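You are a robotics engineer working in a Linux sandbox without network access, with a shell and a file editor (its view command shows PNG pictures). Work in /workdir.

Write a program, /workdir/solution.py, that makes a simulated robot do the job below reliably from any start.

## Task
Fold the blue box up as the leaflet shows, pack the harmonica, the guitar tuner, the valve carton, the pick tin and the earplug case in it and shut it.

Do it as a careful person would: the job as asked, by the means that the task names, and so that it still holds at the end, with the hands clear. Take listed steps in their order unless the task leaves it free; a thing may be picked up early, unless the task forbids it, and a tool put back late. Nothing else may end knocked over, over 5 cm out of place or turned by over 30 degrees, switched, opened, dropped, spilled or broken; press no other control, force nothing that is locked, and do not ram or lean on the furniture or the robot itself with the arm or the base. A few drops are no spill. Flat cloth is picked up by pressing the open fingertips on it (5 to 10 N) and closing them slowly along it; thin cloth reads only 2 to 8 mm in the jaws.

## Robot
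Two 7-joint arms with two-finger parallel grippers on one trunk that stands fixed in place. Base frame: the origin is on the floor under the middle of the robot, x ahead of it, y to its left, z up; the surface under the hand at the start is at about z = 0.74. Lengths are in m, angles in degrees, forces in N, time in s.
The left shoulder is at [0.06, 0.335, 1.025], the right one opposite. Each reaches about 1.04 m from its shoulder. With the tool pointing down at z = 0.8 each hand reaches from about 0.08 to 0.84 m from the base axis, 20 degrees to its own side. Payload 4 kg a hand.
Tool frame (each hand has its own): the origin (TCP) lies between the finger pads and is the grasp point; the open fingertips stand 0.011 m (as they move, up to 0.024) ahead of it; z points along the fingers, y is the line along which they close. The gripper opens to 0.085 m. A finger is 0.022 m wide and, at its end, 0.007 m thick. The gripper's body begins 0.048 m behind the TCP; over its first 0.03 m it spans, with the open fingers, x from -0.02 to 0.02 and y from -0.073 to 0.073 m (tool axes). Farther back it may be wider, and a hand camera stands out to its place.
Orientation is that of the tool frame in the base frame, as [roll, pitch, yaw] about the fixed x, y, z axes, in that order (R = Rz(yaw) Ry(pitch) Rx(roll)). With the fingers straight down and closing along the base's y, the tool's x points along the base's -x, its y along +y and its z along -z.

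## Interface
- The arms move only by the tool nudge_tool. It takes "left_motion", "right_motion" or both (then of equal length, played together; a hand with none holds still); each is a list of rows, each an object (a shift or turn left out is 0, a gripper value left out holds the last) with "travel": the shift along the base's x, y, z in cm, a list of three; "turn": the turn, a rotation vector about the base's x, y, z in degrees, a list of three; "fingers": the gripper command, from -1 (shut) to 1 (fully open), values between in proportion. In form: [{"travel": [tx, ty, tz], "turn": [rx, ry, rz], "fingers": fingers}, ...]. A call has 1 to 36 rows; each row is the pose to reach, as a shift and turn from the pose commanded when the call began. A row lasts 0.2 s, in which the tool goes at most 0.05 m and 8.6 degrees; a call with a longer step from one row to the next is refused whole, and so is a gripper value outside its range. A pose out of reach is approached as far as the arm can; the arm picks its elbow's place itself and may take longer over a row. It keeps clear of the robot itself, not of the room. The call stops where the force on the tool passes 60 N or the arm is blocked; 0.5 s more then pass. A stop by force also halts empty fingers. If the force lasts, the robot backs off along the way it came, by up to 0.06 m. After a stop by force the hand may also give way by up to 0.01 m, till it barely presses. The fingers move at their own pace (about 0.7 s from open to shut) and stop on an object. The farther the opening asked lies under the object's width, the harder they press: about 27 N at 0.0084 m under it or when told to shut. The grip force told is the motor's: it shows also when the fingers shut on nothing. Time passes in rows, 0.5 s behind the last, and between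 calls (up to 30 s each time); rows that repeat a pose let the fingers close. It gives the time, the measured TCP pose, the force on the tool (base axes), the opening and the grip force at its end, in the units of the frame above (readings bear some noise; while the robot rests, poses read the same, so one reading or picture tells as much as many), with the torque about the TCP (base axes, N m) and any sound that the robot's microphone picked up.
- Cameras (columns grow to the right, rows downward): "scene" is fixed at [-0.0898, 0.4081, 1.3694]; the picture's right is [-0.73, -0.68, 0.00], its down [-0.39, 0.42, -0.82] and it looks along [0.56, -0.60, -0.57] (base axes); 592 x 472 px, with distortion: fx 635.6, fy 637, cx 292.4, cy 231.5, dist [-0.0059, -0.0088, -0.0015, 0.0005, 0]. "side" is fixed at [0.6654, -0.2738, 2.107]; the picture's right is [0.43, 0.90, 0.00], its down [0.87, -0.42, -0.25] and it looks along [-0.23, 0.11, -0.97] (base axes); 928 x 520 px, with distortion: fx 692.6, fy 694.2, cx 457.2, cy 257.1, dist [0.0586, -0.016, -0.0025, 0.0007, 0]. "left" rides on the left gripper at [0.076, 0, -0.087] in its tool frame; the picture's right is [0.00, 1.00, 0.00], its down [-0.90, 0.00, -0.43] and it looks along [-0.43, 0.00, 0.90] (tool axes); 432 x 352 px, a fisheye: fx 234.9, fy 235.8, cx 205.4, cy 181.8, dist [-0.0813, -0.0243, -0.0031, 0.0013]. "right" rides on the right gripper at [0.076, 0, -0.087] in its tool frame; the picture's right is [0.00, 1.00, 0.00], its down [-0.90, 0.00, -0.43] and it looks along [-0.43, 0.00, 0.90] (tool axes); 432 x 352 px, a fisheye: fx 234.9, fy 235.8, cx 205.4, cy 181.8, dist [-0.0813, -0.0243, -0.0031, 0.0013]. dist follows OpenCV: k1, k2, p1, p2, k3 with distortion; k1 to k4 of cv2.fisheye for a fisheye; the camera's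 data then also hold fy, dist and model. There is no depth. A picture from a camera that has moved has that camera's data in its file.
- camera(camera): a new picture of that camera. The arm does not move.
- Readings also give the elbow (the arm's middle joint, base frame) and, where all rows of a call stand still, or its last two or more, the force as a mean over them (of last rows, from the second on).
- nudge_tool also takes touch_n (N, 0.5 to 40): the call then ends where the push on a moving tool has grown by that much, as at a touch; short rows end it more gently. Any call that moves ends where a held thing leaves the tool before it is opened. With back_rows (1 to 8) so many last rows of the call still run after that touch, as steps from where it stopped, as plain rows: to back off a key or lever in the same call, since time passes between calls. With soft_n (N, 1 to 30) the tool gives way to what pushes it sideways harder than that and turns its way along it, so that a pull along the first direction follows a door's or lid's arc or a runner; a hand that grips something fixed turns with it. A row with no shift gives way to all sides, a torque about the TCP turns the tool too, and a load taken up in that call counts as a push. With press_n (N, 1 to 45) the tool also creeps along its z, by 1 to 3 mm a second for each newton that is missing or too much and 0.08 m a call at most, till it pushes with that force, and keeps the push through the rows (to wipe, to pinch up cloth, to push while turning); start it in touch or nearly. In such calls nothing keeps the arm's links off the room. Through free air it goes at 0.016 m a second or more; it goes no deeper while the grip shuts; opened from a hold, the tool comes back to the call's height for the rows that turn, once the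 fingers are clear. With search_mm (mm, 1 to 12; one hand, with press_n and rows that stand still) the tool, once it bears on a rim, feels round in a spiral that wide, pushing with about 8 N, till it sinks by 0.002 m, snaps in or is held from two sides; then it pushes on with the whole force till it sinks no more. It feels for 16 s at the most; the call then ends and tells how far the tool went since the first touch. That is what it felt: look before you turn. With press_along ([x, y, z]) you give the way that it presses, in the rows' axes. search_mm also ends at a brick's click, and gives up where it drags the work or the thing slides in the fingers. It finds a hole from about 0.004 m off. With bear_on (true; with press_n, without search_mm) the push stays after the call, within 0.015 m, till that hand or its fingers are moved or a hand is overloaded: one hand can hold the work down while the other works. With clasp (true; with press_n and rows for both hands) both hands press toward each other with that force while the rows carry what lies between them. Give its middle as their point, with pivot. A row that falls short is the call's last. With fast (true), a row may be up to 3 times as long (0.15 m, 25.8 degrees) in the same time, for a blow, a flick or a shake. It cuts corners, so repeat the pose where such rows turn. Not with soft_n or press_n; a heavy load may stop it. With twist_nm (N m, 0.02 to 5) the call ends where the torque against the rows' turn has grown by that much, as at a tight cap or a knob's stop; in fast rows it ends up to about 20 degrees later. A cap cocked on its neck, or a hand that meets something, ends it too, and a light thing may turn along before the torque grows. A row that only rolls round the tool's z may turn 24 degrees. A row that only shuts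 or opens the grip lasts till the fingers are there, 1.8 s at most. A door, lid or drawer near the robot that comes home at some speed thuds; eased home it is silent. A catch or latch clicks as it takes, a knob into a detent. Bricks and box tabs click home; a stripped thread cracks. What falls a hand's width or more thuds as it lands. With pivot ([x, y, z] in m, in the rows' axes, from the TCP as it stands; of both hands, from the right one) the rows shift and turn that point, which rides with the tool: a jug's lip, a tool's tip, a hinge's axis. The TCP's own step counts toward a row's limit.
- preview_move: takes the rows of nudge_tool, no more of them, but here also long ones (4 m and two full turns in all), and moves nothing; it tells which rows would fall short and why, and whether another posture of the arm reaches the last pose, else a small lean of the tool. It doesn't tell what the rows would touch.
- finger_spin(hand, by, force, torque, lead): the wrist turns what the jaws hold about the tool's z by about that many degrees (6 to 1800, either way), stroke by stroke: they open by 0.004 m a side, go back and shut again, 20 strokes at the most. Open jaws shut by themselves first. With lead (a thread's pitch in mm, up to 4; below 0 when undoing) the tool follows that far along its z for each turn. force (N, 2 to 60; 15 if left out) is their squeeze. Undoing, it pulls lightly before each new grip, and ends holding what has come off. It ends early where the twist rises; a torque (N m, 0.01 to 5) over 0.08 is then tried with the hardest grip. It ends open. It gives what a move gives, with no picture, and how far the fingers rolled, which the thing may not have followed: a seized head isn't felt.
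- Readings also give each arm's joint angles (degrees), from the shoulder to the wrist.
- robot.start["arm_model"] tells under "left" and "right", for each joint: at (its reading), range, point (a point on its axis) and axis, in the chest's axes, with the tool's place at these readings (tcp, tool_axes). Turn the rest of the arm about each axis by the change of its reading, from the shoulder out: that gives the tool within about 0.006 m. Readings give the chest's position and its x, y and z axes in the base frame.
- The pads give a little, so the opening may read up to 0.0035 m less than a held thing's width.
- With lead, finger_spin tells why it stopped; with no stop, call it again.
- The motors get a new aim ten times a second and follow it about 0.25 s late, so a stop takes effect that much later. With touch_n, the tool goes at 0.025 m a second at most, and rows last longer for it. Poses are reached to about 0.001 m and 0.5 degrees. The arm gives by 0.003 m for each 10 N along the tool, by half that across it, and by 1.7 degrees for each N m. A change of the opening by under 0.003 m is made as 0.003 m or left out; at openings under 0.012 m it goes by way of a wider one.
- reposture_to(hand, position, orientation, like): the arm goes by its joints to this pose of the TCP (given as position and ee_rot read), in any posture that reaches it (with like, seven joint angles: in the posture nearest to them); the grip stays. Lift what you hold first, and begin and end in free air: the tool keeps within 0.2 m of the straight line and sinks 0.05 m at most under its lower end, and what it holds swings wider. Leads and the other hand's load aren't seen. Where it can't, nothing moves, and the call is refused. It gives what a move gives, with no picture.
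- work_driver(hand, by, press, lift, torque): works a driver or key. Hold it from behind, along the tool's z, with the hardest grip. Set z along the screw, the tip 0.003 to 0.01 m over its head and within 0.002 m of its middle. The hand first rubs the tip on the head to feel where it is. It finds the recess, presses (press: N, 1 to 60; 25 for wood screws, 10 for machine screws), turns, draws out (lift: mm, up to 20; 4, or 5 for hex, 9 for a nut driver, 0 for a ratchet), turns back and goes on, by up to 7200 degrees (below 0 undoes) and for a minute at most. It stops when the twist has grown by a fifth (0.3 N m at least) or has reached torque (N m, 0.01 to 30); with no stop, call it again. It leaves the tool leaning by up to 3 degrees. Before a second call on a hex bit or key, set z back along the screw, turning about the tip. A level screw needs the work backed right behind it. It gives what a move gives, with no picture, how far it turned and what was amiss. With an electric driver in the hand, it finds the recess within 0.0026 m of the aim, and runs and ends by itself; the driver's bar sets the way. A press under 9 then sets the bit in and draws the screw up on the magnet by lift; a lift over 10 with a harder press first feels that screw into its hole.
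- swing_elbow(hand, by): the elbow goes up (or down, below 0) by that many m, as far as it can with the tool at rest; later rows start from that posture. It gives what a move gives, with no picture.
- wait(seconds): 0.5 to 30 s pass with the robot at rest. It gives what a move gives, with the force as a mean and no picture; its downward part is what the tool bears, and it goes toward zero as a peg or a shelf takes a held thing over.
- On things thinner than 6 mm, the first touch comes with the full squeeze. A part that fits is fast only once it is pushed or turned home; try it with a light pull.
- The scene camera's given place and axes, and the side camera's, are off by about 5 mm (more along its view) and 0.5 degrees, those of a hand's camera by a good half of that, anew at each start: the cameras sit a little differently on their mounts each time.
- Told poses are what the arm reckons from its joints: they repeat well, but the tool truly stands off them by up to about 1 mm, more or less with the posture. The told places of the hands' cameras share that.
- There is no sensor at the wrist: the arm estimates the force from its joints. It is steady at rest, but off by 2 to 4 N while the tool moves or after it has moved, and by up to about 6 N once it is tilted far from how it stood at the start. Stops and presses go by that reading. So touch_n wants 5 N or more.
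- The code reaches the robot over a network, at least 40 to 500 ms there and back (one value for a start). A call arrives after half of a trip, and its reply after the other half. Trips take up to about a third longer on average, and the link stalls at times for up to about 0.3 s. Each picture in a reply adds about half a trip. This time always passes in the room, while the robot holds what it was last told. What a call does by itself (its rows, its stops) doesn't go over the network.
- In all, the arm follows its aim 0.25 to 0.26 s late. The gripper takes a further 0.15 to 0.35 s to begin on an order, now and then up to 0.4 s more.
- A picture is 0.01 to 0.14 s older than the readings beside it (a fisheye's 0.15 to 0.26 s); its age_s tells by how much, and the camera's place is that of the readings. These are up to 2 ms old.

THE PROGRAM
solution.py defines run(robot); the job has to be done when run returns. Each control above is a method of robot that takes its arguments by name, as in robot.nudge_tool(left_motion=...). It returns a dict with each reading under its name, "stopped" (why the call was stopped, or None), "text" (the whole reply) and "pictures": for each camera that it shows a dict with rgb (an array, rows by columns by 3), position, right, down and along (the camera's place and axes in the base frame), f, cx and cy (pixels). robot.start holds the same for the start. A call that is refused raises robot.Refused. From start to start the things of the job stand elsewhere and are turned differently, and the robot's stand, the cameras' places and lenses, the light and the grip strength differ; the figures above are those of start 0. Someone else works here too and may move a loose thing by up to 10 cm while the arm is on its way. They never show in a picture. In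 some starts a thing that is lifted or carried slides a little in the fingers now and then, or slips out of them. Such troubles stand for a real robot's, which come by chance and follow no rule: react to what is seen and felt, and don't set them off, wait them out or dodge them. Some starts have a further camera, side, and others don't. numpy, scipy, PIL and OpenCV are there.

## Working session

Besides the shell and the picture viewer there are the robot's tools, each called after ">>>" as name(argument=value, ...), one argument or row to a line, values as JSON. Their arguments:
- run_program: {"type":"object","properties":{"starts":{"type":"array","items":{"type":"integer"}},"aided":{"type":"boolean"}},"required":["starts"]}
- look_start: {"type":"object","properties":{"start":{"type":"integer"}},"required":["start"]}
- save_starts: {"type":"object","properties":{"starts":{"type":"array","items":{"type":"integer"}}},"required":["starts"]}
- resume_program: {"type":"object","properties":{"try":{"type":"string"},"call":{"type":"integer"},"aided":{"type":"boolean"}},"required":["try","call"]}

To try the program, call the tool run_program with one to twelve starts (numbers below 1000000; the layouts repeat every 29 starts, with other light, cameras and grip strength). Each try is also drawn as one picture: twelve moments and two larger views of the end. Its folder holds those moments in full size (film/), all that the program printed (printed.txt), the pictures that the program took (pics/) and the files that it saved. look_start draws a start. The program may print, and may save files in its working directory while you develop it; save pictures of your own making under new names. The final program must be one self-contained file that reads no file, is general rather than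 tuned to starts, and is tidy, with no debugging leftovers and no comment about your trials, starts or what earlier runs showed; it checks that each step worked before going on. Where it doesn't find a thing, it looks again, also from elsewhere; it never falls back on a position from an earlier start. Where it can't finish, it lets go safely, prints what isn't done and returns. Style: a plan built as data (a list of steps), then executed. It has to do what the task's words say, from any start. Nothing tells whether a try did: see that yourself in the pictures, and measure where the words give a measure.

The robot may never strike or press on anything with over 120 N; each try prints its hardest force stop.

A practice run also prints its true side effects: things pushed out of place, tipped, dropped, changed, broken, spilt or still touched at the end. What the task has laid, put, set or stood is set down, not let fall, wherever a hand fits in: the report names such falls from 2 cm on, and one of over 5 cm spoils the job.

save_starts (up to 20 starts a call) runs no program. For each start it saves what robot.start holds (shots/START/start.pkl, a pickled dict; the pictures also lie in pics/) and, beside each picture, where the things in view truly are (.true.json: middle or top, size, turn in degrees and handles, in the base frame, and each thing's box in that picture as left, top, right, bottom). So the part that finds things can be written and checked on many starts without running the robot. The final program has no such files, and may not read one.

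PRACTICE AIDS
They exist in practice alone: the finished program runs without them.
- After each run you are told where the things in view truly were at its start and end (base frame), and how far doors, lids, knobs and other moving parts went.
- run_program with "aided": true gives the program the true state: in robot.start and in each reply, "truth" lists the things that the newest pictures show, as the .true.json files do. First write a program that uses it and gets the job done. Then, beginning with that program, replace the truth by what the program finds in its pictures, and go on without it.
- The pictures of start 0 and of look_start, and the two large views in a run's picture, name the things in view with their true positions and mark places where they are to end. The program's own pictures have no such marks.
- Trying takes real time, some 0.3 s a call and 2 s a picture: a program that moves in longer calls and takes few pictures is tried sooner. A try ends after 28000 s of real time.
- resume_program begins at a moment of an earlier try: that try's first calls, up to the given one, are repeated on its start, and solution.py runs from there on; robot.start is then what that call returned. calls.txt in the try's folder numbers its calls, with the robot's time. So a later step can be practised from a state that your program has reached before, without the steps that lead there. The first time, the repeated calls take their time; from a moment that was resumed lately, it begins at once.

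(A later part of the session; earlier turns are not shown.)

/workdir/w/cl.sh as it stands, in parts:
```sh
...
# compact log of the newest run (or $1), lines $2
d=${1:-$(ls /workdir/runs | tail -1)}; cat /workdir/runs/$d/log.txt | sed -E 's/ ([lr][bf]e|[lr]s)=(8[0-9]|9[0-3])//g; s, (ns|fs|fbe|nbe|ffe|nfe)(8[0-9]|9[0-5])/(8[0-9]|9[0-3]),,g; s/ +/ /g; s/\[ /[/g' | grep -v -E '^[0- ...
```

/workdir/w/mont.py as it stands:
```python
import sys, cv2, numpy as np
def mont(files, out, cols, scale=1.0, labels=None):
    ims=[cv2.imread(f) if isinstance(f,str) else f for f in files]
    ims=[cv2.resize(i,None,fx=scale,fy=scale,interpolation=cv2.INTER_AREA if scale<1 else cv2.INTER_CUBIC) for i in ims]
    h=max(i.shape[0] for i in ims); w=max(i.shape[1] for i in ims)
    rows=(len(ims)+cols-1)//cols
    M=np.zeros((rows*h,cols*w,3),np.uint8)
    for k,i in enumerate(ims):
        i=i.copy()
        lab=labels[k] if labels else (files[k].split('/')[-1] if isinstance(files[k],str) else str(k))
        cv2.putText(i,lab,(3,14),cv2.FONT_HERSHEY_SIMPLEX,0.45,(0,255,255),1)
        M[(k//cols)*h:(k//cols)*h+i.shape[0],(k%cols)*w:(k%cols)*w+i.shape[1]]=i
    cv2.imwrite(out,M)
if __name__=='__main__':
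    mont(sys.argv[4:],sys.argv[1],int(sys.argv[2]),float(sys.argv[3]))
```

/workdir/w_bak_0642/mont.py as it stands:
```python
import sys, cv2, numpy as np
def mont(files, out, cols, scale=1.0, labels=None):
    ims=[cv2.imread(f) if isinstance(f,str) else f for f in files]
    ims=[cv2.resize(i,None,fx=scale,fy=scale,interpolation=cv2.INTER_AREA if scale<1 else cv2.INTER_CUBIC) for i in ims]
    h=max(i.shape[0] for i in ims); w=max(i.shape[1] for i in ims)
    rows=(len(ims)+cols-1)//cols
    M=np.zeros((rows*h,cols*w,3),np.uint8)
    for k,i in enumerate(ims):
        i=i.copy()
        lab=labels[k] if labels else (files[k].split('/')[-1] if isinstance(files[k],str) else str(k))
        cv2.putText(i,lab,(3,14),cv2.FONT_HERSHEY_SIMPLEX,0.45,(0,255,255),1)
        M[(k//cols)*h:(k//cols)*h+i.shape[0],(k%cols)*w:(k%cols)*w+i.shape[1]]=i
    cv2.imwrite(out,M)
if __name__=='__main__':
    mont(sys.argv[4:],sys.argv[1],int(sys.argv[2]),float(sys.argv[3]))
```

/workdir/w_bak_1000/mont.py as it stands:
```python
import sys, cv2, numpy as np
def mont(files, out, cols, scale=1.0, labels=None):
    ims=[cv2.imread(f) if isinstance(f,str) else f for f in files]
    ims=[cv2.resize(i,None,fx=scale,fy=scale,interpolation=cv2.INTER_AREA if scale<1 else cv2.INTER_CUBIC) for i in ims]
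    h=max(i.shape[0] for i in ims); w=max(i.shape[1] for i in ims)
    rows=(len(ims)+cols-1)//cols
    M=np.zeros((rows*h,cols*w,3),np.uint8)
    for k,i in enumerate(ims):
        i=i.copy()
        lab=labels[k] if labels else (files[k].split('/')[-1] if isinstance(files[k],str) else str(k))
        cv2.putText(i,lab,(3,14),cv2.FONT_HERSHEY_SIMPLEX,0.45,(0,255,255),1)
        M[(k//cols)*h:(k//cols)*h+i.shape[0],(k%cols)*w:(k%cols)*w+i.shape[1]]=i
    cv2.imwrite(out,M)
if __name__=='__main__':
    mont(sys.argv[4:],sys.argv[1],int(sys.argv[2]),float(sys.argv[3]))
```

View /workdir/w/a.png

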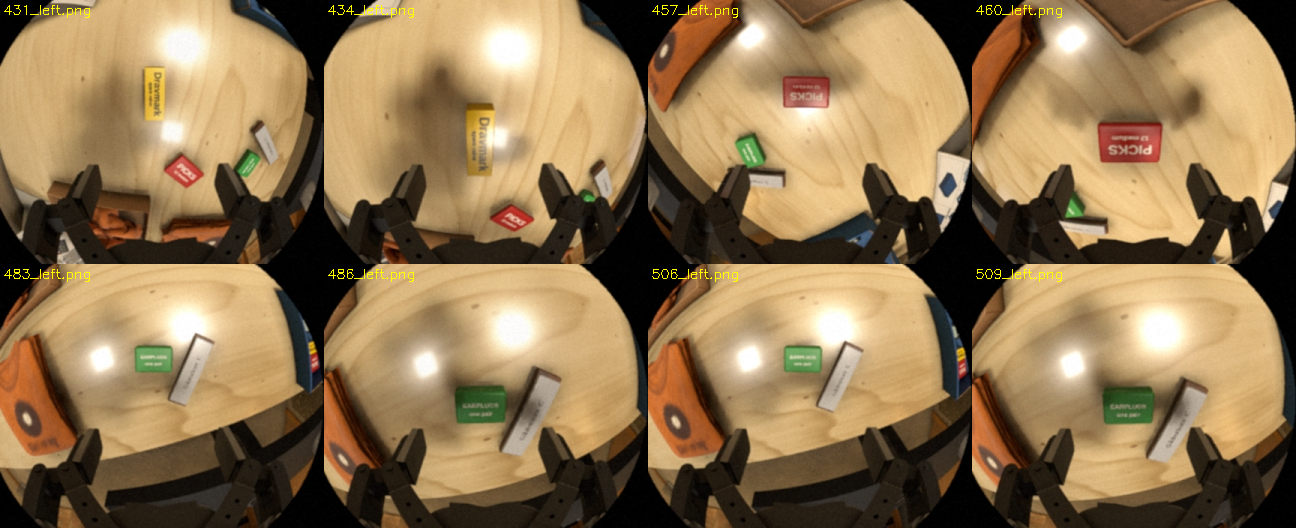

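```bash
cd /workdir/runs/073_start214/pics; python /workdir/w/mont.py /workdir/w/a.png 4 0.75 486_left.png 509_left.png 531_left.png 554_left.png; cat > /workdir/solution.py <<'E'
import sys; sys.path.insert(0,'/workdir/w')
import full
def run(robot): full.run(robot)
E
```

```text
(no output)
```

View /workdir/w/a.png

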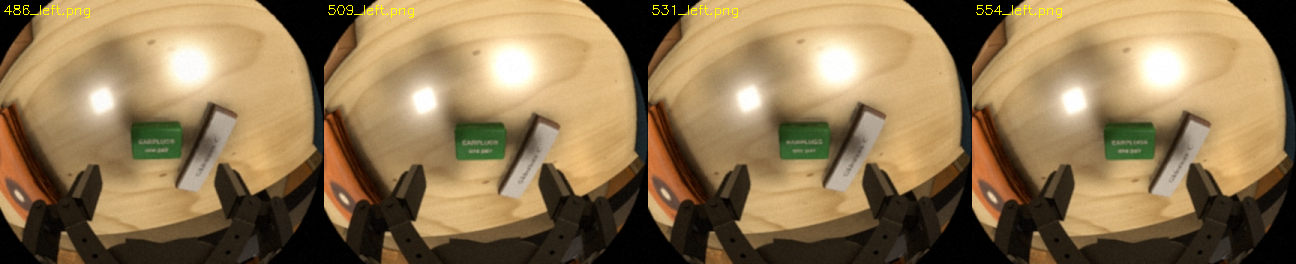

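>>> run_program(
  starts=[214,213,207,209,212,210],
  aided=true,
)

```text
start 214: the program ran to its end; ended at 1197 s after 506 calls; force stops 0; side effects: none; picture: runs/077_start214/film.png
truly, at the start (base frame, m): blue box middle [0.478, -0.213, 0.741], turned -172.0 degrees; harmonica middle [0.437, 0.082, 0.749], turned -44.0 degrees; blue box inside top [0.478, -0.215, 0.743], turned -172.0 degrees; guitar tuner middle [0.562, 0.113, 0.748], turned -98.0 degrees; valve carton middle [0.672, 0.093, 0.752], turned 95.0 degrees; pick tin middle [0.61, 0.215, 0.749], turned 142.0 degrees; earplug case middle [0.49, 0.196, 0.749], turned -110.0 degrees; blue box left side middle [0.6, -0.197, 0.741], turned to 0.0 degrees (shut 90.0, open 0.0); blue box front wall middle [0.463, -0.106, 0.741], turned to -0.0 degrees (shut 90.0, open 0.0); blue box back wall middle [0.492, -0.32, 0.741], turned to -0.0 degrees (shut 90.0, open 0.0); blue box wall top middle [0.46, -0.076, 0.741], turned to -0.0 degrees (shut 90.0, open 0.0); blue box left front ear middle [0.586, -0.09, 0.741], turned to -0.0 degrees (shut 90.0, open 0.0); blue box left back ear middle [0.614, -0.304, 0.741], turned to 0.0 degrees (shut 90.0, open 0.0); folded orange t-shirt middle [0.513, 0.44, 0.771], turned -89.0 degrees; blue box right side middle [0.355, -0.229, 0.741], turned to 0.0 degrees (shut 90.0, open 0.0); blue box inner wall middle [0.456, -0.047, 0.741], turned to -0.0 degrees (shut 90.0, open 0.0)
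truly, at the end (base frame, m): blue box middle [0.469, -0.154, 0.741], turned -177.0 degrees; harmonica middle [0.467, -0.206, 0.752], turned 3.0 degrees; blue box inside top [0.469, -0.156, 0.743], turned -177.0 degrees; guitar tuner middle [0.491, -0.134, 0.751], turned -87.0 degrees; valve carton middle [0.443, -0.138, 0.755], turned 94.0 degrees; pick tin middle [0.408, -0.156, 0.752], turned 94.0 degrees; earplug case middle [0.53, -0.15, 0.752], turned -87.0 degrees; blue box wall top middle [0.464, -0.076, 0.794], turned to 90.5 degrees (shut 90.0, open 0.0); blue box front wall middle [0.464, -0.072, 0.768], turned to 89.5 degrees (shut 90.0, open 0.0); blue box inner wall middle [0.464, -0.079, 0.768], turned to 90.0 degrees (shut 90.0, open 0.0); blue box lid middle [0.469, -0.161, 0.794], turned to 93.0 degrees (shut 90.0, open 0.0); blue box lid flap middle [0.464, -0.084, 0.77], turned to 85.4 degrees (shut 90.0, open 0.0); blue box right front ear middle [0.397, -0.08, 0.768], turned to 89.6 degrees (shut 90.0, open 0.0); blue box left front ear middle [0.531, -0.072, 0.768], turned to 89.6 degrees (shut 90.0, open 0.0); blue box back wall middle [0.474, -0.237, 0.768], turned to 87.7 degrees (shut 90.0, open 0.0); blue box left back ear middle [0.541, -0.228, 0.768], turned to 89.5 degrees (shut 90.0, open 0.0)
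truly, parts that move: blue box left side turns from 90 (shut) to 0 (open) degrees: 0 at the start, 0 to 146 on the way, 89.7 at the end; blue box front wall turns from 90 (shut) to 0 (open) degrees: -0 at the start, -0.2 to 90.5 on the way, 89.5 at the end; blue box back wall turns from 90 (shut) to 0 (open) degrees: -0 at the start, -0.7 to 90.5 on the way, 87.7 at the end; blue box wall top turns from 90 (shut) to 0 (open) degrees: -0 at the start, -0 to 95 on the way, 90.5 at the end; blue box left front ear turns from 90 (shut) to 0 (open) degrees: -0 at the start, -27.3 to 146.1 on the way, 89.6 at the end; blue box left back ear turns from 90 (shut) to 0 (open) degrees: 0 at the start, -27.2 to 146.9 on the way, 89.5 at the end; blue box right side turns from 90 (shut) to 0 (open) degrees: 0 at the start, 0 to 144.9 on the way, 89.6 at the end; blue box inner wall turns from 90 (shut) to 0 (open) degrees: -0 at the start, -0 to 154.8 on the way, 90 at the end
done t=1197 wall=2558

start 213: the program ran to its end; ended at 1311 s after 546 calls; force stops 0; side effects: none; picture: runs/077_start213/film.png
truly, at the start (base frame, m): blue box middle [0.567, -0.096, 0.741], turned -180.0 degrees; harmonica middle [0.477, 0.17, 0.749], turned 128.0 degrees; blue box inside top [0.567, -0.098, 0.743], turned -180.0 degrees; guitar tuner middle [0.68, 0.346, 0.748], turned -63.0 degrees; valve carton middle [0.598, 0.288, 0.752], turned 56.0 degrees; pick tin middle [0.709, 0.237, 0.749], turned 76.0 degrees; earplug case middle [0.512, 0.311, 0.749], turned -42.0 degrees; blue box right side middle [0.443, -0.097, 0.741], turned to 0.0 degrees (shut 90.0, open 0.0); blue box right front ear middle [0.443, 0.01, 0.741], turned to -0.0 degrees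 (shut 90.0, open 0.0); blue box right back ear middle [0.444, -0.205, 0.741], turned to 0.0 degrees (shut 90.0, open 0.0); blue box front wall middle [0.566, 0.012, 0.741], turned to -0.0 degrees (shut 90.0, open 0.0); blue box wall top middle [0.566, 0.042, 0.741], turned to -0.0 degrees (shut 90.0, open 0.0); blue box back wall middle [0.567, -0.204, 0.741], turned to -0.0 degrees (shut 90.0, open 0.0); blue box inner wall middle [0.565, 0.071, 0.741], turned to -0.0 degrees (shut 90.0, open 0.0); blue box left side middle [0.69, -0.095, 0.741], turned to 0.0 degrees (shut 90.0, open 0.0); blue box right lid wing middle [0.456, -0.312, 0.741], turned to 0.0 degrees (shut 90.0, open 0.0)
truly, at the end (base frame, m): blue box middle [0.513, -0.081, 0.741], turned 179.0 degrees; harmonica middle [0.51, -0.133, 0.752], turned 179.0 degrees; blue box inside top [0.513, -0.083, 0.743], turned 179.0 degrees; guitar tuner middle [0.539, -0.066, 0.751], turned -91.0 degrees; valve carton middle [0.491, -0.063, 0.755], turned -91.0 degrees; pick tin middle [0.452, -0.079, 0.752], turned 89.0 degrees; earplug case middle [0.575, -0.08, 0.752], turned -91.0 degrees; blue box wall top middle [0.514, -0.002, 0.794], turned to 90.6 degrees (shut 90.0, open 0.0); blue box front wall middle [0.514, 0.001, 0.768], turned to 89.5 degrees (shut 90.0, open 0.0); blue box lid flap middle [0.514, -0.01, 0.772], turned to 86.1 degrees (shut 90.0, open 0.0); blue box inner wall middle [0.514, -0.006, 0.768], turned to 89.9 degrees (shut 90.0, open 0.0); blue box lid middle [0.513, -0.088, 0.794], turned to 92.4 degrees (shut 90.0, open 0.0); blue box right front ear middle [0.447, -0.002, 0.768], turned to 89.6 degrees (shut 90.0, open 0.0); blue box left front ear middle [0.582, -0.003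, 0.768], turned to 89.6 degrees (shut 90.0, open 0.0); blue box back wall middle [0.513, -0.164, 0.768], turned to 87.6 degrees (shut 90.0, open 0.0); blue box left back ear middle [0.58, -0.16, 0.768], turned to 89.5 degrees (shut 90.0, open 0.0)
truly, parts that move: blue box right side turns from 90 (shut) to 0 (open) degrees: 0 at the start, 0 to 146 on the way, 89.6 at the end; blue box right front ear turns from 90 (shut) to 0 (open) degrees: -0 at the start, -27.2 to 147.4 on the way, 89.6 at the end; blue box right back ear turns from 90 (shut) to 0 (open) degrees: 0 at the start, -27.2 to 148.5 on the way, 89.5 at the end; blue box front wall turns from 90 (shut) to 0 (open) degrees: -0 at the start, -0.2 to 90.5 on the way, 89.5 at the end; blue box wall top turns from 90 (shut) to 0 (open) degrees: -0 at the start, -0 to 94.9 on the way, 90.6 at the end; blue box back wall turns from 90 (shut) to 0 (open) degrees: -0 at the start, -0.4 to 90.4 on the way, 87.6 at the end; blue box inner wall turns from 90 (shut) to 0 (open) degrees: -0 at the start, -0 to 154.3 on the way, 89.9 at the end; blue box left side turns from 90 (shut) to 0 (open) degrees: 0 at the start, 0 to 144.4 on the way, 89.6 at the end
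done t=1311 wall=2688

start 207: the program ran to its end; ended at 1228 s after 507 calls; force stops 0; side effects: none; picture: runs/077_start207/film.png
truly, at the start (base frame, m): blue box middle [0.447, -0.155, 0.741], turned 160.0 degrees; harmonica middle [0.464, 0.22, 0.749], turned -112.0 degrees; blue box inside top [0.447, -0.157, 0.743], turned 160.0 degrees; guitar tuner middle [0.714, 0.23, 0.748], turned -170.0 degrees; valve carton middle [0.425, 0.341, 0.752], turned 114.0 degrees; pick tin middle [0.356, 0.138, 0.749], turned 169.0 degrees; earplug case middle [0.643, 0.299, 0.749], turned -119.0 degrees; blue box left front ear middle [0.599, -0.096, 0.741], turned to -0.0 degrees (shut 90.0, open 0.0); blue box left side middle [0.563, -0.197, 0.741], turned to 0.0 degrees (shut 90.0, open 0.0); blue box front wall middle [0.484, -0.053, 0.741], turned to -0.0 degrees (shut 90.0, open 0.0); blue box wall top middle [0.494, -0.025, 0.741], turned to -0.0 degrees (shut 90.0, open 0.0); blue box inner wall middle [0.504, 0.002, 0.741], turned to -0.0 degrees (shut 90.0, open 0.0); blue box left back ear middle [0.526, -0.298, 0.741], turned to 0.0 degrees (shut 90.0, open 0.0); blue box back wall middle [0.41, -0.257, 0.741], turned to -0.0 degrees (shut 90.0, open 0.0); box leaflet middle [0.779, -0.057, 0.873], turned -73.0 degrees; blue box right front ear middle [0.368, -0.012, 0.741], turned to -0.0 degrees (shut 90.0, open 0.0)
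truly, at the end (base frame, m): blue box middle [0.473, -0.127, 0.741], turned -177.0 degrees; harmonica middle [0.476, -0.179, 0.752], turned 3.0 degrees; blue box inside top [0.473, -0.129, 0.743], turned -177.0 degrees; guitar tuner middle [0.497, -0.108, 0.751], turned 93.0 degrees; valve carton middle [0.449, -0.113, 0.755], turned 93.0 degrees; pick tin middle [0.411, -0.129, 0.752], turned -87.0 degrees; earplug case middle [0.535, -0.123, 0.752], turned -87.0 degrees; blue box wall top middle [0.469, -0.049, 0.794], turned to 90.8 degrees (shut 90.0, open 0.0); blue box front wall middle [0.469, -0.046, 0.768], turned to 89.5 degrees (shut 90.0, open 0.0); blue box inner wall middle [0.469, -0.052, 0.768], turned to 89.7 degrees (shut 90.0, open 0.0); blue box lid middle [0.474, -0.134, 0.793], turned to 93.1 degrees (shut 90.0, open 0.0); blue box lid flap middle [0.469, -0.057, 0.77], turned to 85.4 degrees (shut 90.0, open 0.0); blue box right front ear middle [0.402, -0.053, 0.768], turned to 89.6 degrees (shut 90.0, open 0.0); blue box left front ear middle [0.536, -0.045, 0.768], turned to 89.6 degrees (shut 90.0, open 0.0); blue box back wall middle [0.478, -0.21, 0.768], turned to 87.7 degrees (shut 90.0, open 0.0); blue box left back ear middle [0.545, -0.202, 0.768], turned to 89.5 degrees (shut 90.0, open 0.0)
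truly, parts that move: blue box left front ear turns from 90 (shut) to 0 (open) degrees: -0 at the start, -27.9 to 145.9 on the way, 89.6 at the end; blue box left side turns from 90 (shut) to 0 (open) degrees: 0 at the start, 0 to 146.6 on the way, 89.6 at the end; blue box front wall turns from 90 (shut) to 0 (open) degrees: -0 at the start, -0.2 to 90.6 on the way, 89.5 at the end; blue box wall top turns from 90 (shut) to 0 (open) degrees: -0 at the start, -0 to 95 on the way, 90.8 at the end; blue box inner wall turns from 90 (shut) to 0 (open) degrees: -0 at the start, -0 to 150.5 on the way, 89.7 at the end; blue box left back ear turns from 90 (shut) to 0 (open) degrees: 0 at the start, -27.9 to 149.6 on the way, 89.5 at the end; blue box back wall turns from 90 (shut) to 0 (open) degrees: -0 at the start, -0.5 to 90.4 on the way, 87.7 at the end; blue box right front ear turns from 90 (shut) to 0 (open) degrees: -0 at the start, -27.9 to 147 on the way, 89.6 at the end
done t=1228 wall=2528

start 209: the program ran to its end; ended at 1401 s after 522 calls; force stops 0; side effects: none; picture: runs/077_start209/film.png
truly, at the start (base frame, m): blue box middle [0.417, -0.085, 0.741], turned -177.0 degrees; harmonica middle [0.444, 0.328, 0.749], turned -118.0 degrees; blue box inside top [0.417, -0.086, 0.743], turned -177.0 degrees; guitar tuner middle [0.537, 0.329, 0.748], turned 120.0 degrees; valve carton middle [0.466, 0.191, 0.752], turned -62.0 degrees; pick tin middle [0.55, 0.139, 0.749], turned 91.0 degrees; earplug case middle [0.689, 0.13, 0.749], turned -82.0 degrees; folded orange t-shirt middle [0.463, 0.59, 0.771], turned -89.0 degrees; blue box left side middle [0.54, -0.079, 0.741], turned to 0.0 degrees (shut 90.0, open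 0.0); folded orange t-shirt middle [0.473, 0.594, 0.75], turned -91.0 degrees; blue box front wall middle [0.412, 0.024, 0.741], turned to -0.0 degrees (shut 90.0, open 0.0); blue box back wall middle [0.422, -0.193, 0.741], turned to -0.0 degrees (shut 90.0, open 0.0); blue box left front ear middle [0.535, 0.029, 0.741], turned to -0.0 degrees (shut 90.0, open 0.0); blue box wall top middle [0.41, 0.054, 0.741], turned to -0.0 degrees (shut 90.0, open 0.0); blue box left back ear middle [0.544, -0.186, 0.741], turned to 0.0 degrees (shut 90.0, open 0.0); blue box right side middle [0.294, -0.09, 0.741], turned to -0.0 degrees (shut 90.0, open 0.0)
truly, at the end (base frame, m): blue box middle [0.473, -0.075, 0.741], turned -177.0 degrees; harmonica middle [0.473, -0.123, 0.752], turned -177.0 degrees; blue box inside top [0.473, -0.076, 0.743], turned -177.0 degrees; guitar tuner middle [0.498, -0.054, 0.751], turned 92.0 degrees; valve carton middle [0.45, -0.058, 0.755], turned -87.0 degrees; pick tin middle [0.411, -0.073, 0.752], turned 92.0 degrees; earplug case middle [0.547, -0.068, 0.76], turned -87.0 degrees; blue box wall top middle [0.468, 0.004, 0.795], turned to 90.0 degrees (shut 90.0, open 0.0); blue box front wall middle [0.468, 0.007, 0.768], turned to 89.5 degrees (shut 90.0, open 0.0); blue box inner wall middle [0.468, 0.0, 0.768], turned to 90.5 degrees (shut 90.0, open 0.0); blue box lid middle [0.473, -0.082, 0.793], turned to 93.3 degrees (shut 90.0, open 0.0); blue box lid flap middle [0.468, -0.004, 0.77], turned to 85.1 degrees (shut 90.0, open 0.0); blue box right front ear middle [0.401, 0.0, 0.768], turned to 89.6 degrees (shut 90.0, open 0.0); blue box left front ear middle [0.535, 0.007, 0.768], turned to 89.6 degrees (shut 90.0, open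 0.0); blue box back wall middle [0.477, -0.157, 0.768], turned to 87.7 degrees (shut 90.0, open 0.0); blue box right back ear middle [0.41, -0.157, 0.768], turned to 89.5 degrees (shut 90.0, open 0.0)
truly, parts that move: blue box left side turns from 90 (shut) to 0 (open) degrees: 0 at the start, 0 to 146.7 on the way, 89.6 at the end; blue box front wall turns from 90 (shut) to 0 (open) degrees: -0 at the start, -0.2 to 90.5 on the way, 89.5 at the end; blue box back wall turns from 90 (shut) to 0 (open) degrees: -0 at the start, -0.4 to 90.2 on the way, 87.7 at the end; blue box left front ear turns from 90 (shut) to 0 (open) degrees: -0 at the start, -27.9 to 146.8 on the way, 89.6 at the end; blue box wall top turns from 90 (shut) to 0 (open) degrees: -0 at the start, -0 to 94.8 on the way, 90 at the end; blue box left back ear turns from 90 (shut) to 0 (open) degrees: 0 at the start, -27.9 to 148.8 on the way, 89.4 at the end; blue box right side turns from 90 (shut) to 0 (open) degrees: -0 at the start, -0 to 147 on the way, 89.6 at the end; blue box inner wall turns from 90 (shut) to 0 (open) degrees: -0 at the start, -0 to 154.9 on the way, 90.5 at the end
done t=1401 wall=2947

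start 212: the program ran to its end; ended at 1182 s after 507 calls; force stops 0; side effects: none; picture: runs/077_start212/film.png
truly, at the start (base frame, m): blue box middle [0.423, -0.178, 0.741], turned 154.0 degrees; harmonica middle [0.334, 0.234, 0.749], turned 53.0 degrees; blue box inside top [0.422, -0.179, 0.743], turned 154.0 degrees; guitar tuner middle [0.436, 0.252, 0.748], turned 101.0 degrees; valve carton middle [0.459, 0.087, 0.752], turned 12.0 degrees; pick tin middle [0.557, 0.087, 0.749], turned -94.0 degrees; earplug case middle [0.513, 0.181, 0.749], turned 91.0 degrees; orange t-shirt middle [0.665, 0.445, 0.778], its own corners (two of the hem, then the upper outer ends) [[0.653, 0.426, 0.745], [0.662, 0.477, 0.746], [0.635, 0.533, 0.745], [0.726, 0.395, 0.745]], the middle of its top edge [0.658, 0.47, 0.813], 18% lying open; blue box left side middle [0.534, -0.231, 0.741], turned to 0.0 degrees (shut 90.0, open 0.0); blue box left front ear middle [0.58, -0.134, 0.741], turned to -0.0 degrees (shut 90.0, open 0.0); folded orange t-shirt middle [0.413, 0.49, 0.771], turned -89.0 degrees; blue box front wall middle [0.47, -0.08, 0.741], turned to -0.0 degrees (shut 90.0, open 0.0); card tray middle [0.665, 0.455, 0.762], turned -90.0 degrees; blue box wall top middle [0.483, -0.053, 0.741], turned to -0.0 degrees (shut 90.0, open 0.0); folded orange t-shirt middle [0.423, 0.495, 0.75], turned -91.0 degrees; blue box left back ear middle [0.488, -0.328, 0.741], turned to 0.0 degrees (shut 90.0, open 0.0)
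truly, at the end (base frame, m): blue box middle [0.47, -0.176, 0.741], turned -179.0 degrees; harmonica middle [0.469, -0.224, 0.752], turned 2.0 degrees; blue box inside top [0.47, -0.177, 0.743], turned -179.0 degrees; guitar tuner middle [0.494, -0.155, 0.751], turned 91.0 degrees; valve carton middle [0.447, -0.158, 0.755], turned -89.0 degrees; pick tin middle [0.41, -0.173, 0.752], turned -89.0 degrees; earplug case middle [0.533, -0.171, 0.752], turned 90.0 degrees; blue box wall top middle [0.468, -0.097, 0.795], turned to 90.0 degrees (shut 90.0, open 0.0); blue box front wall middle [0.468, -0.094, 0.768], turned to 89.5 degrees (shut 90.0, open 0.0); blue box inner wall middle [0.469, -0.1, 0.768], turned to 90.5 degrees (shut 90.0, open 0.0); blue box lid flap middle [0.469, -0.105, 0.771], turned to 85.7 degrees (shut 90.0, open 0.0); blue box lid middle [0.47, -0.183, 0.794], turned to 92.8 degrees (shut 90.0, open 0.0); blue box right front ear middle [0.401, -0.098, 0.768], turned to 89.6 degrees (shut 90.0, open 0.0); blue box left front ear middle [0.536, -0.096, 0.768], turned to 89.6 degrees (shut 90.0, open 0.0); blue box back wall middle [0.472, -0.258, 0.768], turned to 87.7 degrees (shut 90.0, open 0.0); blue box right back ear middle [0.404, -0.255, 0.768], turned to 89.5 degrees (shut 90.0, open 0.0)
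truly, parts that move: blue box left side turns from 90 (shut) to 0 (open) degrees: 0 at the start, 0 to 146.6 on the way, 89.6 at the end; blue box left front ear turns from 90 (shut) to 0 (open) degrees: -0 at the start, -27.9 to 146.4 on the way, 89.6 at the end; blue box front wall turns from 90 (shut) to 0 (open) degrees: -0 at the start, -0.2 to 90.5 on the way, 89.5 at the end; blue box wall top turns from 90 (shut) to 0 (open) degrees: -0 at the start, -0.2 to 95 on the way, 90 at the end; blue box left back ear turns from 90 (shut) to 0 (open) degrees: 0 at the start, -27.9 to 147.6 on the way, 89.4 at the end; blue box inner wall turns from 90 (shut) to 0 (open) degrees: -0 at the start, -0 to 154.9 on the way, 90.5 at the end; blue box back wall turns from 90 (shut) to 0 (open) degrees: -0 at the start, -0.3 to 90.2 on the way, 87.7 at the end; blue box right side turns from 90 (shut) to 0 (open) degrees: 0 at the start, 0 to 146.9 on the way, 89.7 at the end
done t=1181 wall=2585

start 210: the program ran to its end; ended at 811 s after 317 calls; force stops 0; side effects: none; picture: runs/077_start210/film.png
truly, at the start (base frame, m): blue box middle [0.51, -0.109, 0.741], turned 179.0 degrees; harmonica middle [0.398, 0.235, 0.749], turned 78.0 degrees; blue box inside top [0.51, -0.111, 0.743], turned 179.0 degrees; guitar tuner middle [0.597, 0.263, 0.748], turned -50.0 degrees; valve carton middle [0.359, 0.084, 0.752], turned 120.0 degrees; pick tin middle [0.495, 0.231, 0.749], turned 20.0 degrees; earplug case middle [0.514, 0.144, 0.749], turned 36.0 degrees; blue box back wall middle [0.508, -0.217, 0.741], turned to -0.0 degrees (shut 90.0, open 0.0); blue box left side middle [0.633, -0.111, 0.741], turned to 0.0 degrees (shut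 90.0, open 0.0); blue box left back ear middle [0.631, -0.218, 0.741], turned to 0.0 degrees (shut 90.0, open 0.0); blue box right side middle [0.386, -0.107, 0.741], turned to 0.0 degrees (shut 90.0, open 0.0); blue box right back ear middle [0.385, -0.215, 0.741], turned to 0.0 degrees (shut 90.0, open 0.0); blue box front wall middle [0.511, -0.001, 0.741], turned to -0.0 degrees (shut 90.0, open 0.0); blue box lid middle [0.507, -0.32, 0.741], turned to 0.0 degrees (shut 90.0, open 0.0); blue box wall top middle [0.511, 0.029, 0.741], turned to -0.0 degrees (shut 90.0, open 0.0); blue box left front ear middle [0.634, -0.003, 0.741], turned to -0.0 degrees (shut 90.0, open 0.0)
truly, at the end (base frame, m): blue box middle [0.473, -0.162, 0.741], turned -176.0 degrees; harmonica middle [0.398, 0.235, 0.749], turned 78.0 degrees; blue box inside top [0.473, -0.163, 0.743], turned -176.0 degrees; guitar tuner middle [0.597, 0.263, 0.748], turned -50.0 degrees; valve carton middle [0.359, 0.084, 0.752], turned 120.0 degrees; pick tin middle [0.495, 0.231, 0.749], turned 20.0 degrees; earplug case middle [0.514, 0.144, 0.749], turned 36.0 degrees; blue box wall top middle [0.465, -0.047, 0.787], turned to 31.2 degrees (shut 90.0, open 0.0); blue box inner wall middle [0.467, -0.072, 0.796], turned to 82.6 degrees (shut 90.0, open 0.0); blue box right back ear middle [0.409, -0.246, 0.77], turned to 87.6 degrees (shut 90.0, open 0.0); blue box left back ear middle [0.547, -0.236, 0.77], turned to 87.2 degrees (shut 90.0, open 0.0); blue box front wall middle [0.466, -0.064, 0.763], turned to 52.1 degrees (shut 90.0, open 0.0); blue box right side middle [0.375, -0.168, 0.768], turned to 85.8 degrees (shut 90.0, open 0.0); blue box back wall middle [0.48, -0.27, 0.742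], turned to 0.2 degrees (shut 90.0, open 0.0); blue box right front ear middle [0.399, -0.087, 0.77], turned to 86.9 degrees (shut 90.0, open 0.0); blue box left side middle [0.571, -0.155, 0.768], turned to 86.7 degrees (shut 90.0, open 0.0)
truly, parts that move: blue box back wall turns from 90 (shut) to 0 (open) degrees: -0 at the start, -1.5 to 0.3 on the way, 0.2 at the end; blue box left side turns from 90 (shut) to 0 (open) degrees: 0 at the start, 0 to 146.2 on the way, 86.7 at the end; blue box left back ear turns from 90 (shut) to 0 (open) degrees: 0 at the start, -27.7 to 148.6 on the way, 87.2 at the end; blue box right side turns from 90 (shut) to 0 (open) degrees: 0 at the start, 0 to 142.9 on the way, 85.8 at the end; blue box right back ear turns from 90 (shut) to 0 (open) degrees: 0 at the start, -18.9 to 148.8 on the way, 87.6 at the end; blue box front wall turns from 90 (shut) to 0 (open) degrees: -0 at the start, -0.1 to 90.6 on the way, 52.1 at the end; blue box lid turns from 90 (shut) to 0 (open) degrees: 0 at the start, -0.2 to 0 on the way, -0.1 at the end; blue box wall top turns from 90 (shut) to 0 (open) degrees: -0 at the start, -0.2 to 60.7 on the way, 31.2 at the end
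NOT DONE 15 roll the inner wall in and lock it True
```

```bash
cd /workdir/w; sed -n '/^-- 12 /,$p' ../runs/077_start210/log.txt | sed -E 's/ ([lr][bf]e|[lr]s)=(8[0-9]|9[0-3])//g; s/ +/ /g; s/\[ /[/g' | grep -v -E '^[0-9]+ (box|R\[(9|10|11|-?0)\.|L\[(9|10|11)\.)' | cut -c1-160 | head -82
```

```text
-- 12 crease the inner wall
177 L[0.9 -210.3 7.5] F[0 -1 -1] box[0.1 1.7]1
179 L[0.9 -211.1 2.9] F[0 -1 0] box[0.1 1.7]1
180 L[2.4 -204. -1.7] F[0 -17 0] box[0.1 1.7]-0 fw=1
181 L[0.9 -173.5 43. ] F[2 -11 11] box[0.1 2.7]-0 iw=55 wt=10
182 L[1.4 -205.8 42.8] F[0 0 0] box[0.1 2.7]-0 iw=24
183 L[0.8 -208.6 1.7] F[0 -1 -1] box[0.1 2.7]-0 iw=24
184 L[0.9 -175.5 25.1] F[-1 -5 0] box[0.1 2.7]-0 fw=4 iw=50 wt=9
185 L[0.8 -158.8 13.3] F[0 -5 4] box[0.1 2.7]-0 fw=3 iw=66 wt=12
186 L[0.6 -153.7 11.7] F[0 -9 2] box[0.1 2.7]-0 fw=1 iw=75 wt=12
187 L[0.3 -149.6 20.7] F[1 -11 1] box[0.1 2.7]-0 fw=10 iw=79 wt=12
188 L[0.3 -144.5 24.3] F[2 -13 1] box[0.1 2.7]-0 fw=15 iw=92 wt=12
189 L[-0.2 -137.2 19.5] F[0 -8 2] box[0.1 2.7]-0 fw=6 iw=118 wt=12
190 L[0.1 -132.7 8.5] F[1 -4 4] box[0.1 2.7]-0 iw=144 wt=9
192 L[0.9 -163.1 20.1] F[-1 -1 -1] box[0.1 2.7]-0 iw=87 wt=1
## box(469,-152,182) err(0.3,-1.1,-0.1) out 0.11 0.08 ns86/86 fs88/88 fbe86/88 nbe87/88 ffe82/85 nfe87/88 iw86/87
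== 12: call 198 t=571 wall=1366 iw=87 wt=1
-- 13 fold up the front wall
200 L[0. -165.1 7.2] F[1 0 0] box[0.1 0.9]-0 iw=87 wt=1
202 L[0.3 -158.3 2.9] F[0 -2 0] box[0.1 0.9]-0 iw=87 wt=1
203 L[1. -154.5 -2.1] F[0 -18 0] box[0.1 1.9]-0 fw=1 iw=94 wt=1
204 L[0.4 -148.8 19.4] F[2 -19 3] box[0.1 1.9]-0 fw=22 iw=97 wt=3
205 L[0. -131.5 41.3] F[0 -12 8] box[0.1 1.9]-0 fw=50 iw=91 wt=3
206 L[-0.3 -103.2 54.2] F[4 -7 19] box[0.1 1.9]-0 fw=80 iw=88 wt=2
208 L[0.9 -151. 30.2] F[1 0 0] box[0.1 1.9]-0 fw=40 iw=88 wt=1
## box(469,-153,182) err(0.4,-1.2,0.1) out 0.09 0.13 ns87/86 fs87/87 fbe86/88 nbe87/88 ffe82/86 nfe87/88 iw88/88 fw38/40
== 13: call 214 t=611 wall=1468 fw=40 iw=88 wt=1
-- 14 make room for the roll
## box(469,-154,182) err(0.6,-0.8,0.2) out 0.08 0.12 ns87/86 fs86/87 fbe86/88 nbe88/88 ffe82/86 nfe87/88 iw90/88 fw37/40
== 14: call 220 t=620 wall=1487 fw=40 iw=88 wt=1
-- 15 roll the inner wall in and lock it
222 L[0.6 -123.7 71.7] F[1 0 0] w85.1 box[-0.4 0.4]-0 fw=40 iw=88 wt=1
224 L[0.5 -99.7 47.4] F[1 0 0] w85.1 box[-0.4 0.4]-0 fw=40 iw=88 wt=1
225 L[0.5 -54.1 69.2] F[4 -3 0] w85.1 box[-0.4 0.4]-0 fw=90 iw=87 wt=1
226 L[0.6 -65. 51.8] F[0 -3 -2] w45.1 box[-0.4 0.4]-0 fw=90 iw=87 wt=1
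227 L[1.1 -65.7 46.4] F[1 -6 -1] w40.7 box[-0.4 0.4]-0 fw=90 iw=92 wt=2
228 L[0.1 -66.8 42.6] F[1 -1 1] w34.1 box[-1.2 5.4]-0 fw=87 iw=109 wt=3 stopped in row 2 (left hand): the held thing left the tool; the commanded pose is now th
!! Failed: the left hand was stopped: stopped in row 2 (left hand): the held thing left the tool; the commanded pose is now the measured one
## box(469,-157,182) err(0.7,-1.8,0.2) out 0.10 0.10 ns87/85 fs86/86 fbe85/88 nbe87/88 ffe82/86 nfe87/88 iw90/88 fw46/51 wt90/2
roll the inner wall in and lock it: the left hand was stopped: stopped in row 2 (left hand): the held thing left the tool; the commanded pose is now the measure
236 L[0.2 -120.9 78.8] F[1 -1 2] w85.1 box[-0.8 2.3]-0 fw=51 iw=88 wt=2
238 L[-0.8 -96. 54.5] F[2 0 1] w85.1 box[-0.8 2.3]-0 fw=51 iw=88 wt=2
239 L[-0.8 -53.6 68.6] F[0 -3 -2] w85.1 box[-0.8 2.3]-0 fw=90 iw=88 wt=2
240 L[-0.3 -65.3 50.7] F[2 -2 -1] w45.1 box[-0.8 2.3]-0 fw=90 iw=88 wt=2
241 L[-0.5 -64.8 46.8] F[1 -4 0] w41.6 box[-0.8 2.3]-0 fw=90 iw=91 wt=2
242 L[-1.2 -67.2 41.9] F[1 -6 4] w34.8 box[-0.8 2.3]-0 fw=90 iw=108 wt=3
243 L[-2.5 -71.5 35. ] F[0 -2 -1] w25.5 box[-0.8 3.3]-0 fw=90 iw=128 wt=5 stopped in row 2 (left hand): the held thing left the tool; the commanded pose is now 
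!! Failed: the left hand was stopped: stopped in row 2 (left hand): the held thing left the tool; the commanded pose is now the measured one
## box(469,-158,182) err(0.7,-1.5,0.2) out 0.13 0.09 ns87/85 fs85/85 fbe85/88 nbe87/88 ffe82/86 nfe87/88 iw90/88 fw45/52 wt90/1
roll the inner wall in and lock it: the left hand was stopped: stopped in row 2 (left hand): the held thing left the tool; the commanded pose is now the measure
251 L[1.2 -122.3 78.6] F[1 1 1] w85.1 box[-0.7 1.1]-0 fw=52 iw=88 wt=1
253 L[1.2 -97.3 54. ] F[1 0 1] w85.1 box[-0.7 1.1]-0 fw=52 iw=88 wt=1
254 L[1.4 -54.6 69.3] F[-1 -2 0] w85.1 box[-0.7 1.1]-0 fw=90 iw=88 wt=1
255 L[1.7 -66.1 51.3] F[0 -3 0] w44.4 box[-0.7 1.1]-0 fw=91 iw=88 wt=1
256 L[1.8 -66.3 47.1] F[1 -5 1] w41.1 box[-0.7 1.1]-0 fw=90 iw=91 wt=2
257 L[1.1 -68. 41.6] F[1 -5 4] w35.2 box[-0.7 1.1]-0 fw=90 iw=108 wt=3
258 L[1. -72.1 35.5] F[1 -7 9] w26.4 box[-0.7 1.1]-0 fw=90 iw=126 wt=6
259 L[0.9 -74.8 33.9] F[1 -6 14] w22.9 box[-0.7 1.1]-0 fw=90 iw=128 wt=13
260 L[0.7 -76.9 33.2] F[0 -1 14] w18.0 box[-0.7 1.1]-0 fw=90 iw=128 wt=22
262 R[68.6 -75.3 78.9] F[4 4 -1] box[-1.6 3.2]-0/tilt1 fw=90 iw=121 wt=59
263 R[71.6 -84.5 63.1] F[8 1 8] box[-3.6 3.2]-0 fw=90 iw=120 wt=59
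264 L[-1.3 -79.2 27.8] F[-3 -3 9] w9.2 R[71.7 -86. 62.1] F[5 -1 10] box[-3.6 3.2]-0 fw=90 iw=120 wt=59
265 L[-1.3 -79. 27.7] F[-3 -4 12] w9.2 R[71.8 -87.7 60.3] F[5 -2 11] box[-3.6 3.2]-0 fw=90 iw=120 wt=59
266 L[-1.4 -79. 27.7] F[-4 -4 13] w9.2 R[71.9 -88. 59.9] F[4 0 18] box[-3.6 4.2]-0 fw=90 iw=120 wt=59
267 L[-1.3 -79.1 27.6] F[-4 -3 16] w9.2 R[72.2 -88. 59.5] F[4 -2 21] box[-3.6 4.2]-0 fw=90 iw=120 wt=59
268 L[-1.3 -78.9 27.5] F[-3 -5 20] w9.2 R[72.8 -89.7 56.7] F[4 -4 17] box[-3.6 4.2]1 fw=90 iw=120 wt=60
269 L[-1.3 -78.8 27.4] F[-3 -6 23] w9.2 R[72.6 -90.4 55.4] F[5 -4 18] box[-3.6 4.2]1 fw=90 iw=120 wt=60
270 R[73.2 -91.3 54.4] F[4 -3 22] box[-3.6 4.2]1 fw=90 iw=120 wt=60
271 R[73.4 -91.8 53.2] F[4 -3 26] box[-3.6 4.2]1 fw=90 iw=120 wt=60
272 R[73.6 -92.4 52.1] F[4 -5 26] box[-3.6 4.2]1 fw=90 iw=120 wt=60
273 R[74.1 -93.1 50.2] F[4 -6 28] box[-3.6 4.2]1 fw=90 iw=120 wt=60
274 L[-1.1 -78.7 26.7] F[-3 -4 24] w9.7 R[74.2 -93.8 49.5] F[4 -6 33] box[-3.6 4.2]1 fw=90 iw=120 wt=60
275 R[74.8 -95.1 47.6] F[3 -5 33] box[-3.6 4.2]1 fw=90 iw=120 wt=60
276 R[74.7 -95. 46.9] F[2 -6 35] box[-4.6 4.3]1 fw=90 iw=120 wt=60
277 R[75. -96. 45.8] F[3 -5 38] box[-4.6 4.3]1/tilt1 fw=90 iw=120 wt=60
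278 R[75.3 -96.4 44.5] F[3 -6 40] box[-4.6 4.3]1/tilt1 fw=90 iw=120 wt=60
279 R[75.5 -97.1 43.7] F[3 -5 44] box[-4.6 4.3]1/tilt1 fw=90 iw=120 wt=60
280 R[81.6 -100.9 30.3] F[0 -15 24] box[-4.5 7.3]2 fw=90 iw=120 wt=60
281 L[0.1 -75.3 26.1] F[-3 4 25] w9.7 R[81.8 -100.5 29.9] F[1 -14 33] box[-4.5 7.3]2 fw=90 iw=120 wt=60
282 R[81.9 -100.3 29.9] F[1 -13 38] box[-4.5 7.3]2 fw=90 iw=119 wt=60
283 R[81.8 -100.3 29.7] F[0 -12 47] box[-4.5 7.3]2 fw=90 iw=119 wt=60
293 L[1. -74.1 25.3] F[-3 5 25] w9.7 box[-4.4 9.3]3/tilt1 fw=90 iw=119 wt=61
```

```bash
cd /workdir/w; for r in 214 213 207 209 212; do echo == $r; grep -E '^(!!|[a-z].*: )' ../runs/077_start$r/log.txt | cut -c1-150; done; sed -n '/^-- 25 /,/^== 27/p' ../runs/077_start209/log.txt | sed -E 's/ ([lr][bf]e|[lr]s|fw|wt|iw|[lr]lw|lf|bw|lid)=[0-9]+//g; s, (ns|fs|fbe|nbe|ffe|nfe|fw|wt|iw|fwg|nw|flap|bw|lid)[0-9]+/[0-9]+,,g; s/ +/ /g; s/\[ /[/g; s/ box\[[^]]*\]-?[0-9]//' | grep -v -E '^[0-9]+ ?$' | cut -c1-150 | head -50
```

```text
== 214
== 213
!! Failed: the left hand was stopped: stopped in row 5 (left hand): the held thing left the tool; the commanded pose is now the measured one
pack the harmonica: the left hand was stopped: stopped in row 5 (left hand): the held thing left the tool; the commanded pose is now the measured one;
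== 207
== 209
== 212
-- 25 pack the earplug case
433 R[10.5 270.6 249.1] F[-1 1 -1]
434 L[-16.1 -163. 287. ] F[1 -1 -1]
## see300 2.12 [-1 1]
437 L[-197.9 -188.2 137.3] F[0 0 0] w85.3
## see120 1.94 [-2 1]
440 L[-229. -190.6 63.4] F[-1 0 -2] w85.3
## see120 1.83 [-3 1]
443 L[-229.5 -190.6 31. ] F[-1 -1 -1] w62.3
444 L[-228.8 -191.1 3.1] F[-2 0 -1] w62.3
445 L[-229. -191.1 0.6] F[-2 0 -1] w47.9
446 L[-229.2 -191. 8.7] F[0 0 -4] w47.9
447 L[-62.5 -3.3 74.4] F[0 1 -2] w47.9
448 L[-63. -4.2 41.6] F[-1 1 -2] w47.9
449 L[-63.6 -3.1 20.5] F[-1 0 0] w47.9 stopped in row 8 (left hand): the force on the tool changed by as much as was asked; the commanded pose now li
450 L[-63.3 -4.2 21.8] F[-1 -1 -1] w54.7
451 L[-62.8 -3.7 73.6] F[-1 -2 -1] w54.7
452 L[10.8 -210.7 200.5] F[0 -1 0]
453 R[10.1 69.6 265.1] F[-1 1 -1]
## box(473,-74,183) err(-0.1,-0.5,0.2) out 0.13 0.07
## in ear [-65 -4 32] true [-64 -4 20]
== 25: call 457 t=1220 wall=2573
-- 26 pack the harmonica
458 R[10.5 270.1 250. ] F[1 -1 -2]
459 L[-15.5 -163.5 288.2] F[-1 0 -2]
## see300 0.61 [372 -13]
462 L[21.5 -60.3 137.5] F[0 0 0] w85.3
## see120 0.51 [370 14]
465 L[50.7 -30.4 138.1] F[-1 1 0] w85.3
## see120 0.52 [-59 405]
468 L[90.8 -64.6 138.1] F[-1 0 0] w85.3
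## see120 0.43 [75 388]
## see300 0.52 [2 401]
471 L[-24.9 -323.3 288.2] F[0 0 -2]
## see300 1.37 [1 1]
474 L[22.3 -376.3 138.2] F[1 0 -1] w85.0
## see120 1.59 [-2 1]
477 L[6.2 -404.5 63.9] F[0 -1 -1] w85.0
## see120 2.04 [-2 1]
480 L[5.4 -404.6 31.1] F[-1 -1 1] w41.0
481 L[5.7 -404.6 4.2] F[-1 -1 0] w41.0
482 L[5.7 -404.7 2.9] F[-1 -1 0] w28.1
483 L[4.6 -404.2 11.1] F[-1 -1 -1] w28.1
484 L[0. 48.8 74.4] F[0 -1 -2] w28.1
485 L[0.4 48.3 41.3] F[-1 -1 0] w28.1
486 L[-0.2 48.5 6.2] F[-2 -1 0] w28.1
487 L[-0.3 48.5 6.8] F[-2 0 0] w33.8
488 L[0.3 48.4 74.1] F[-1 -1 -1] w33.8
489 L[10.4 -210.4 200.2] F[-1 -1 -1]
490 R[10. 70. 264.6] F[1 1 0]
```

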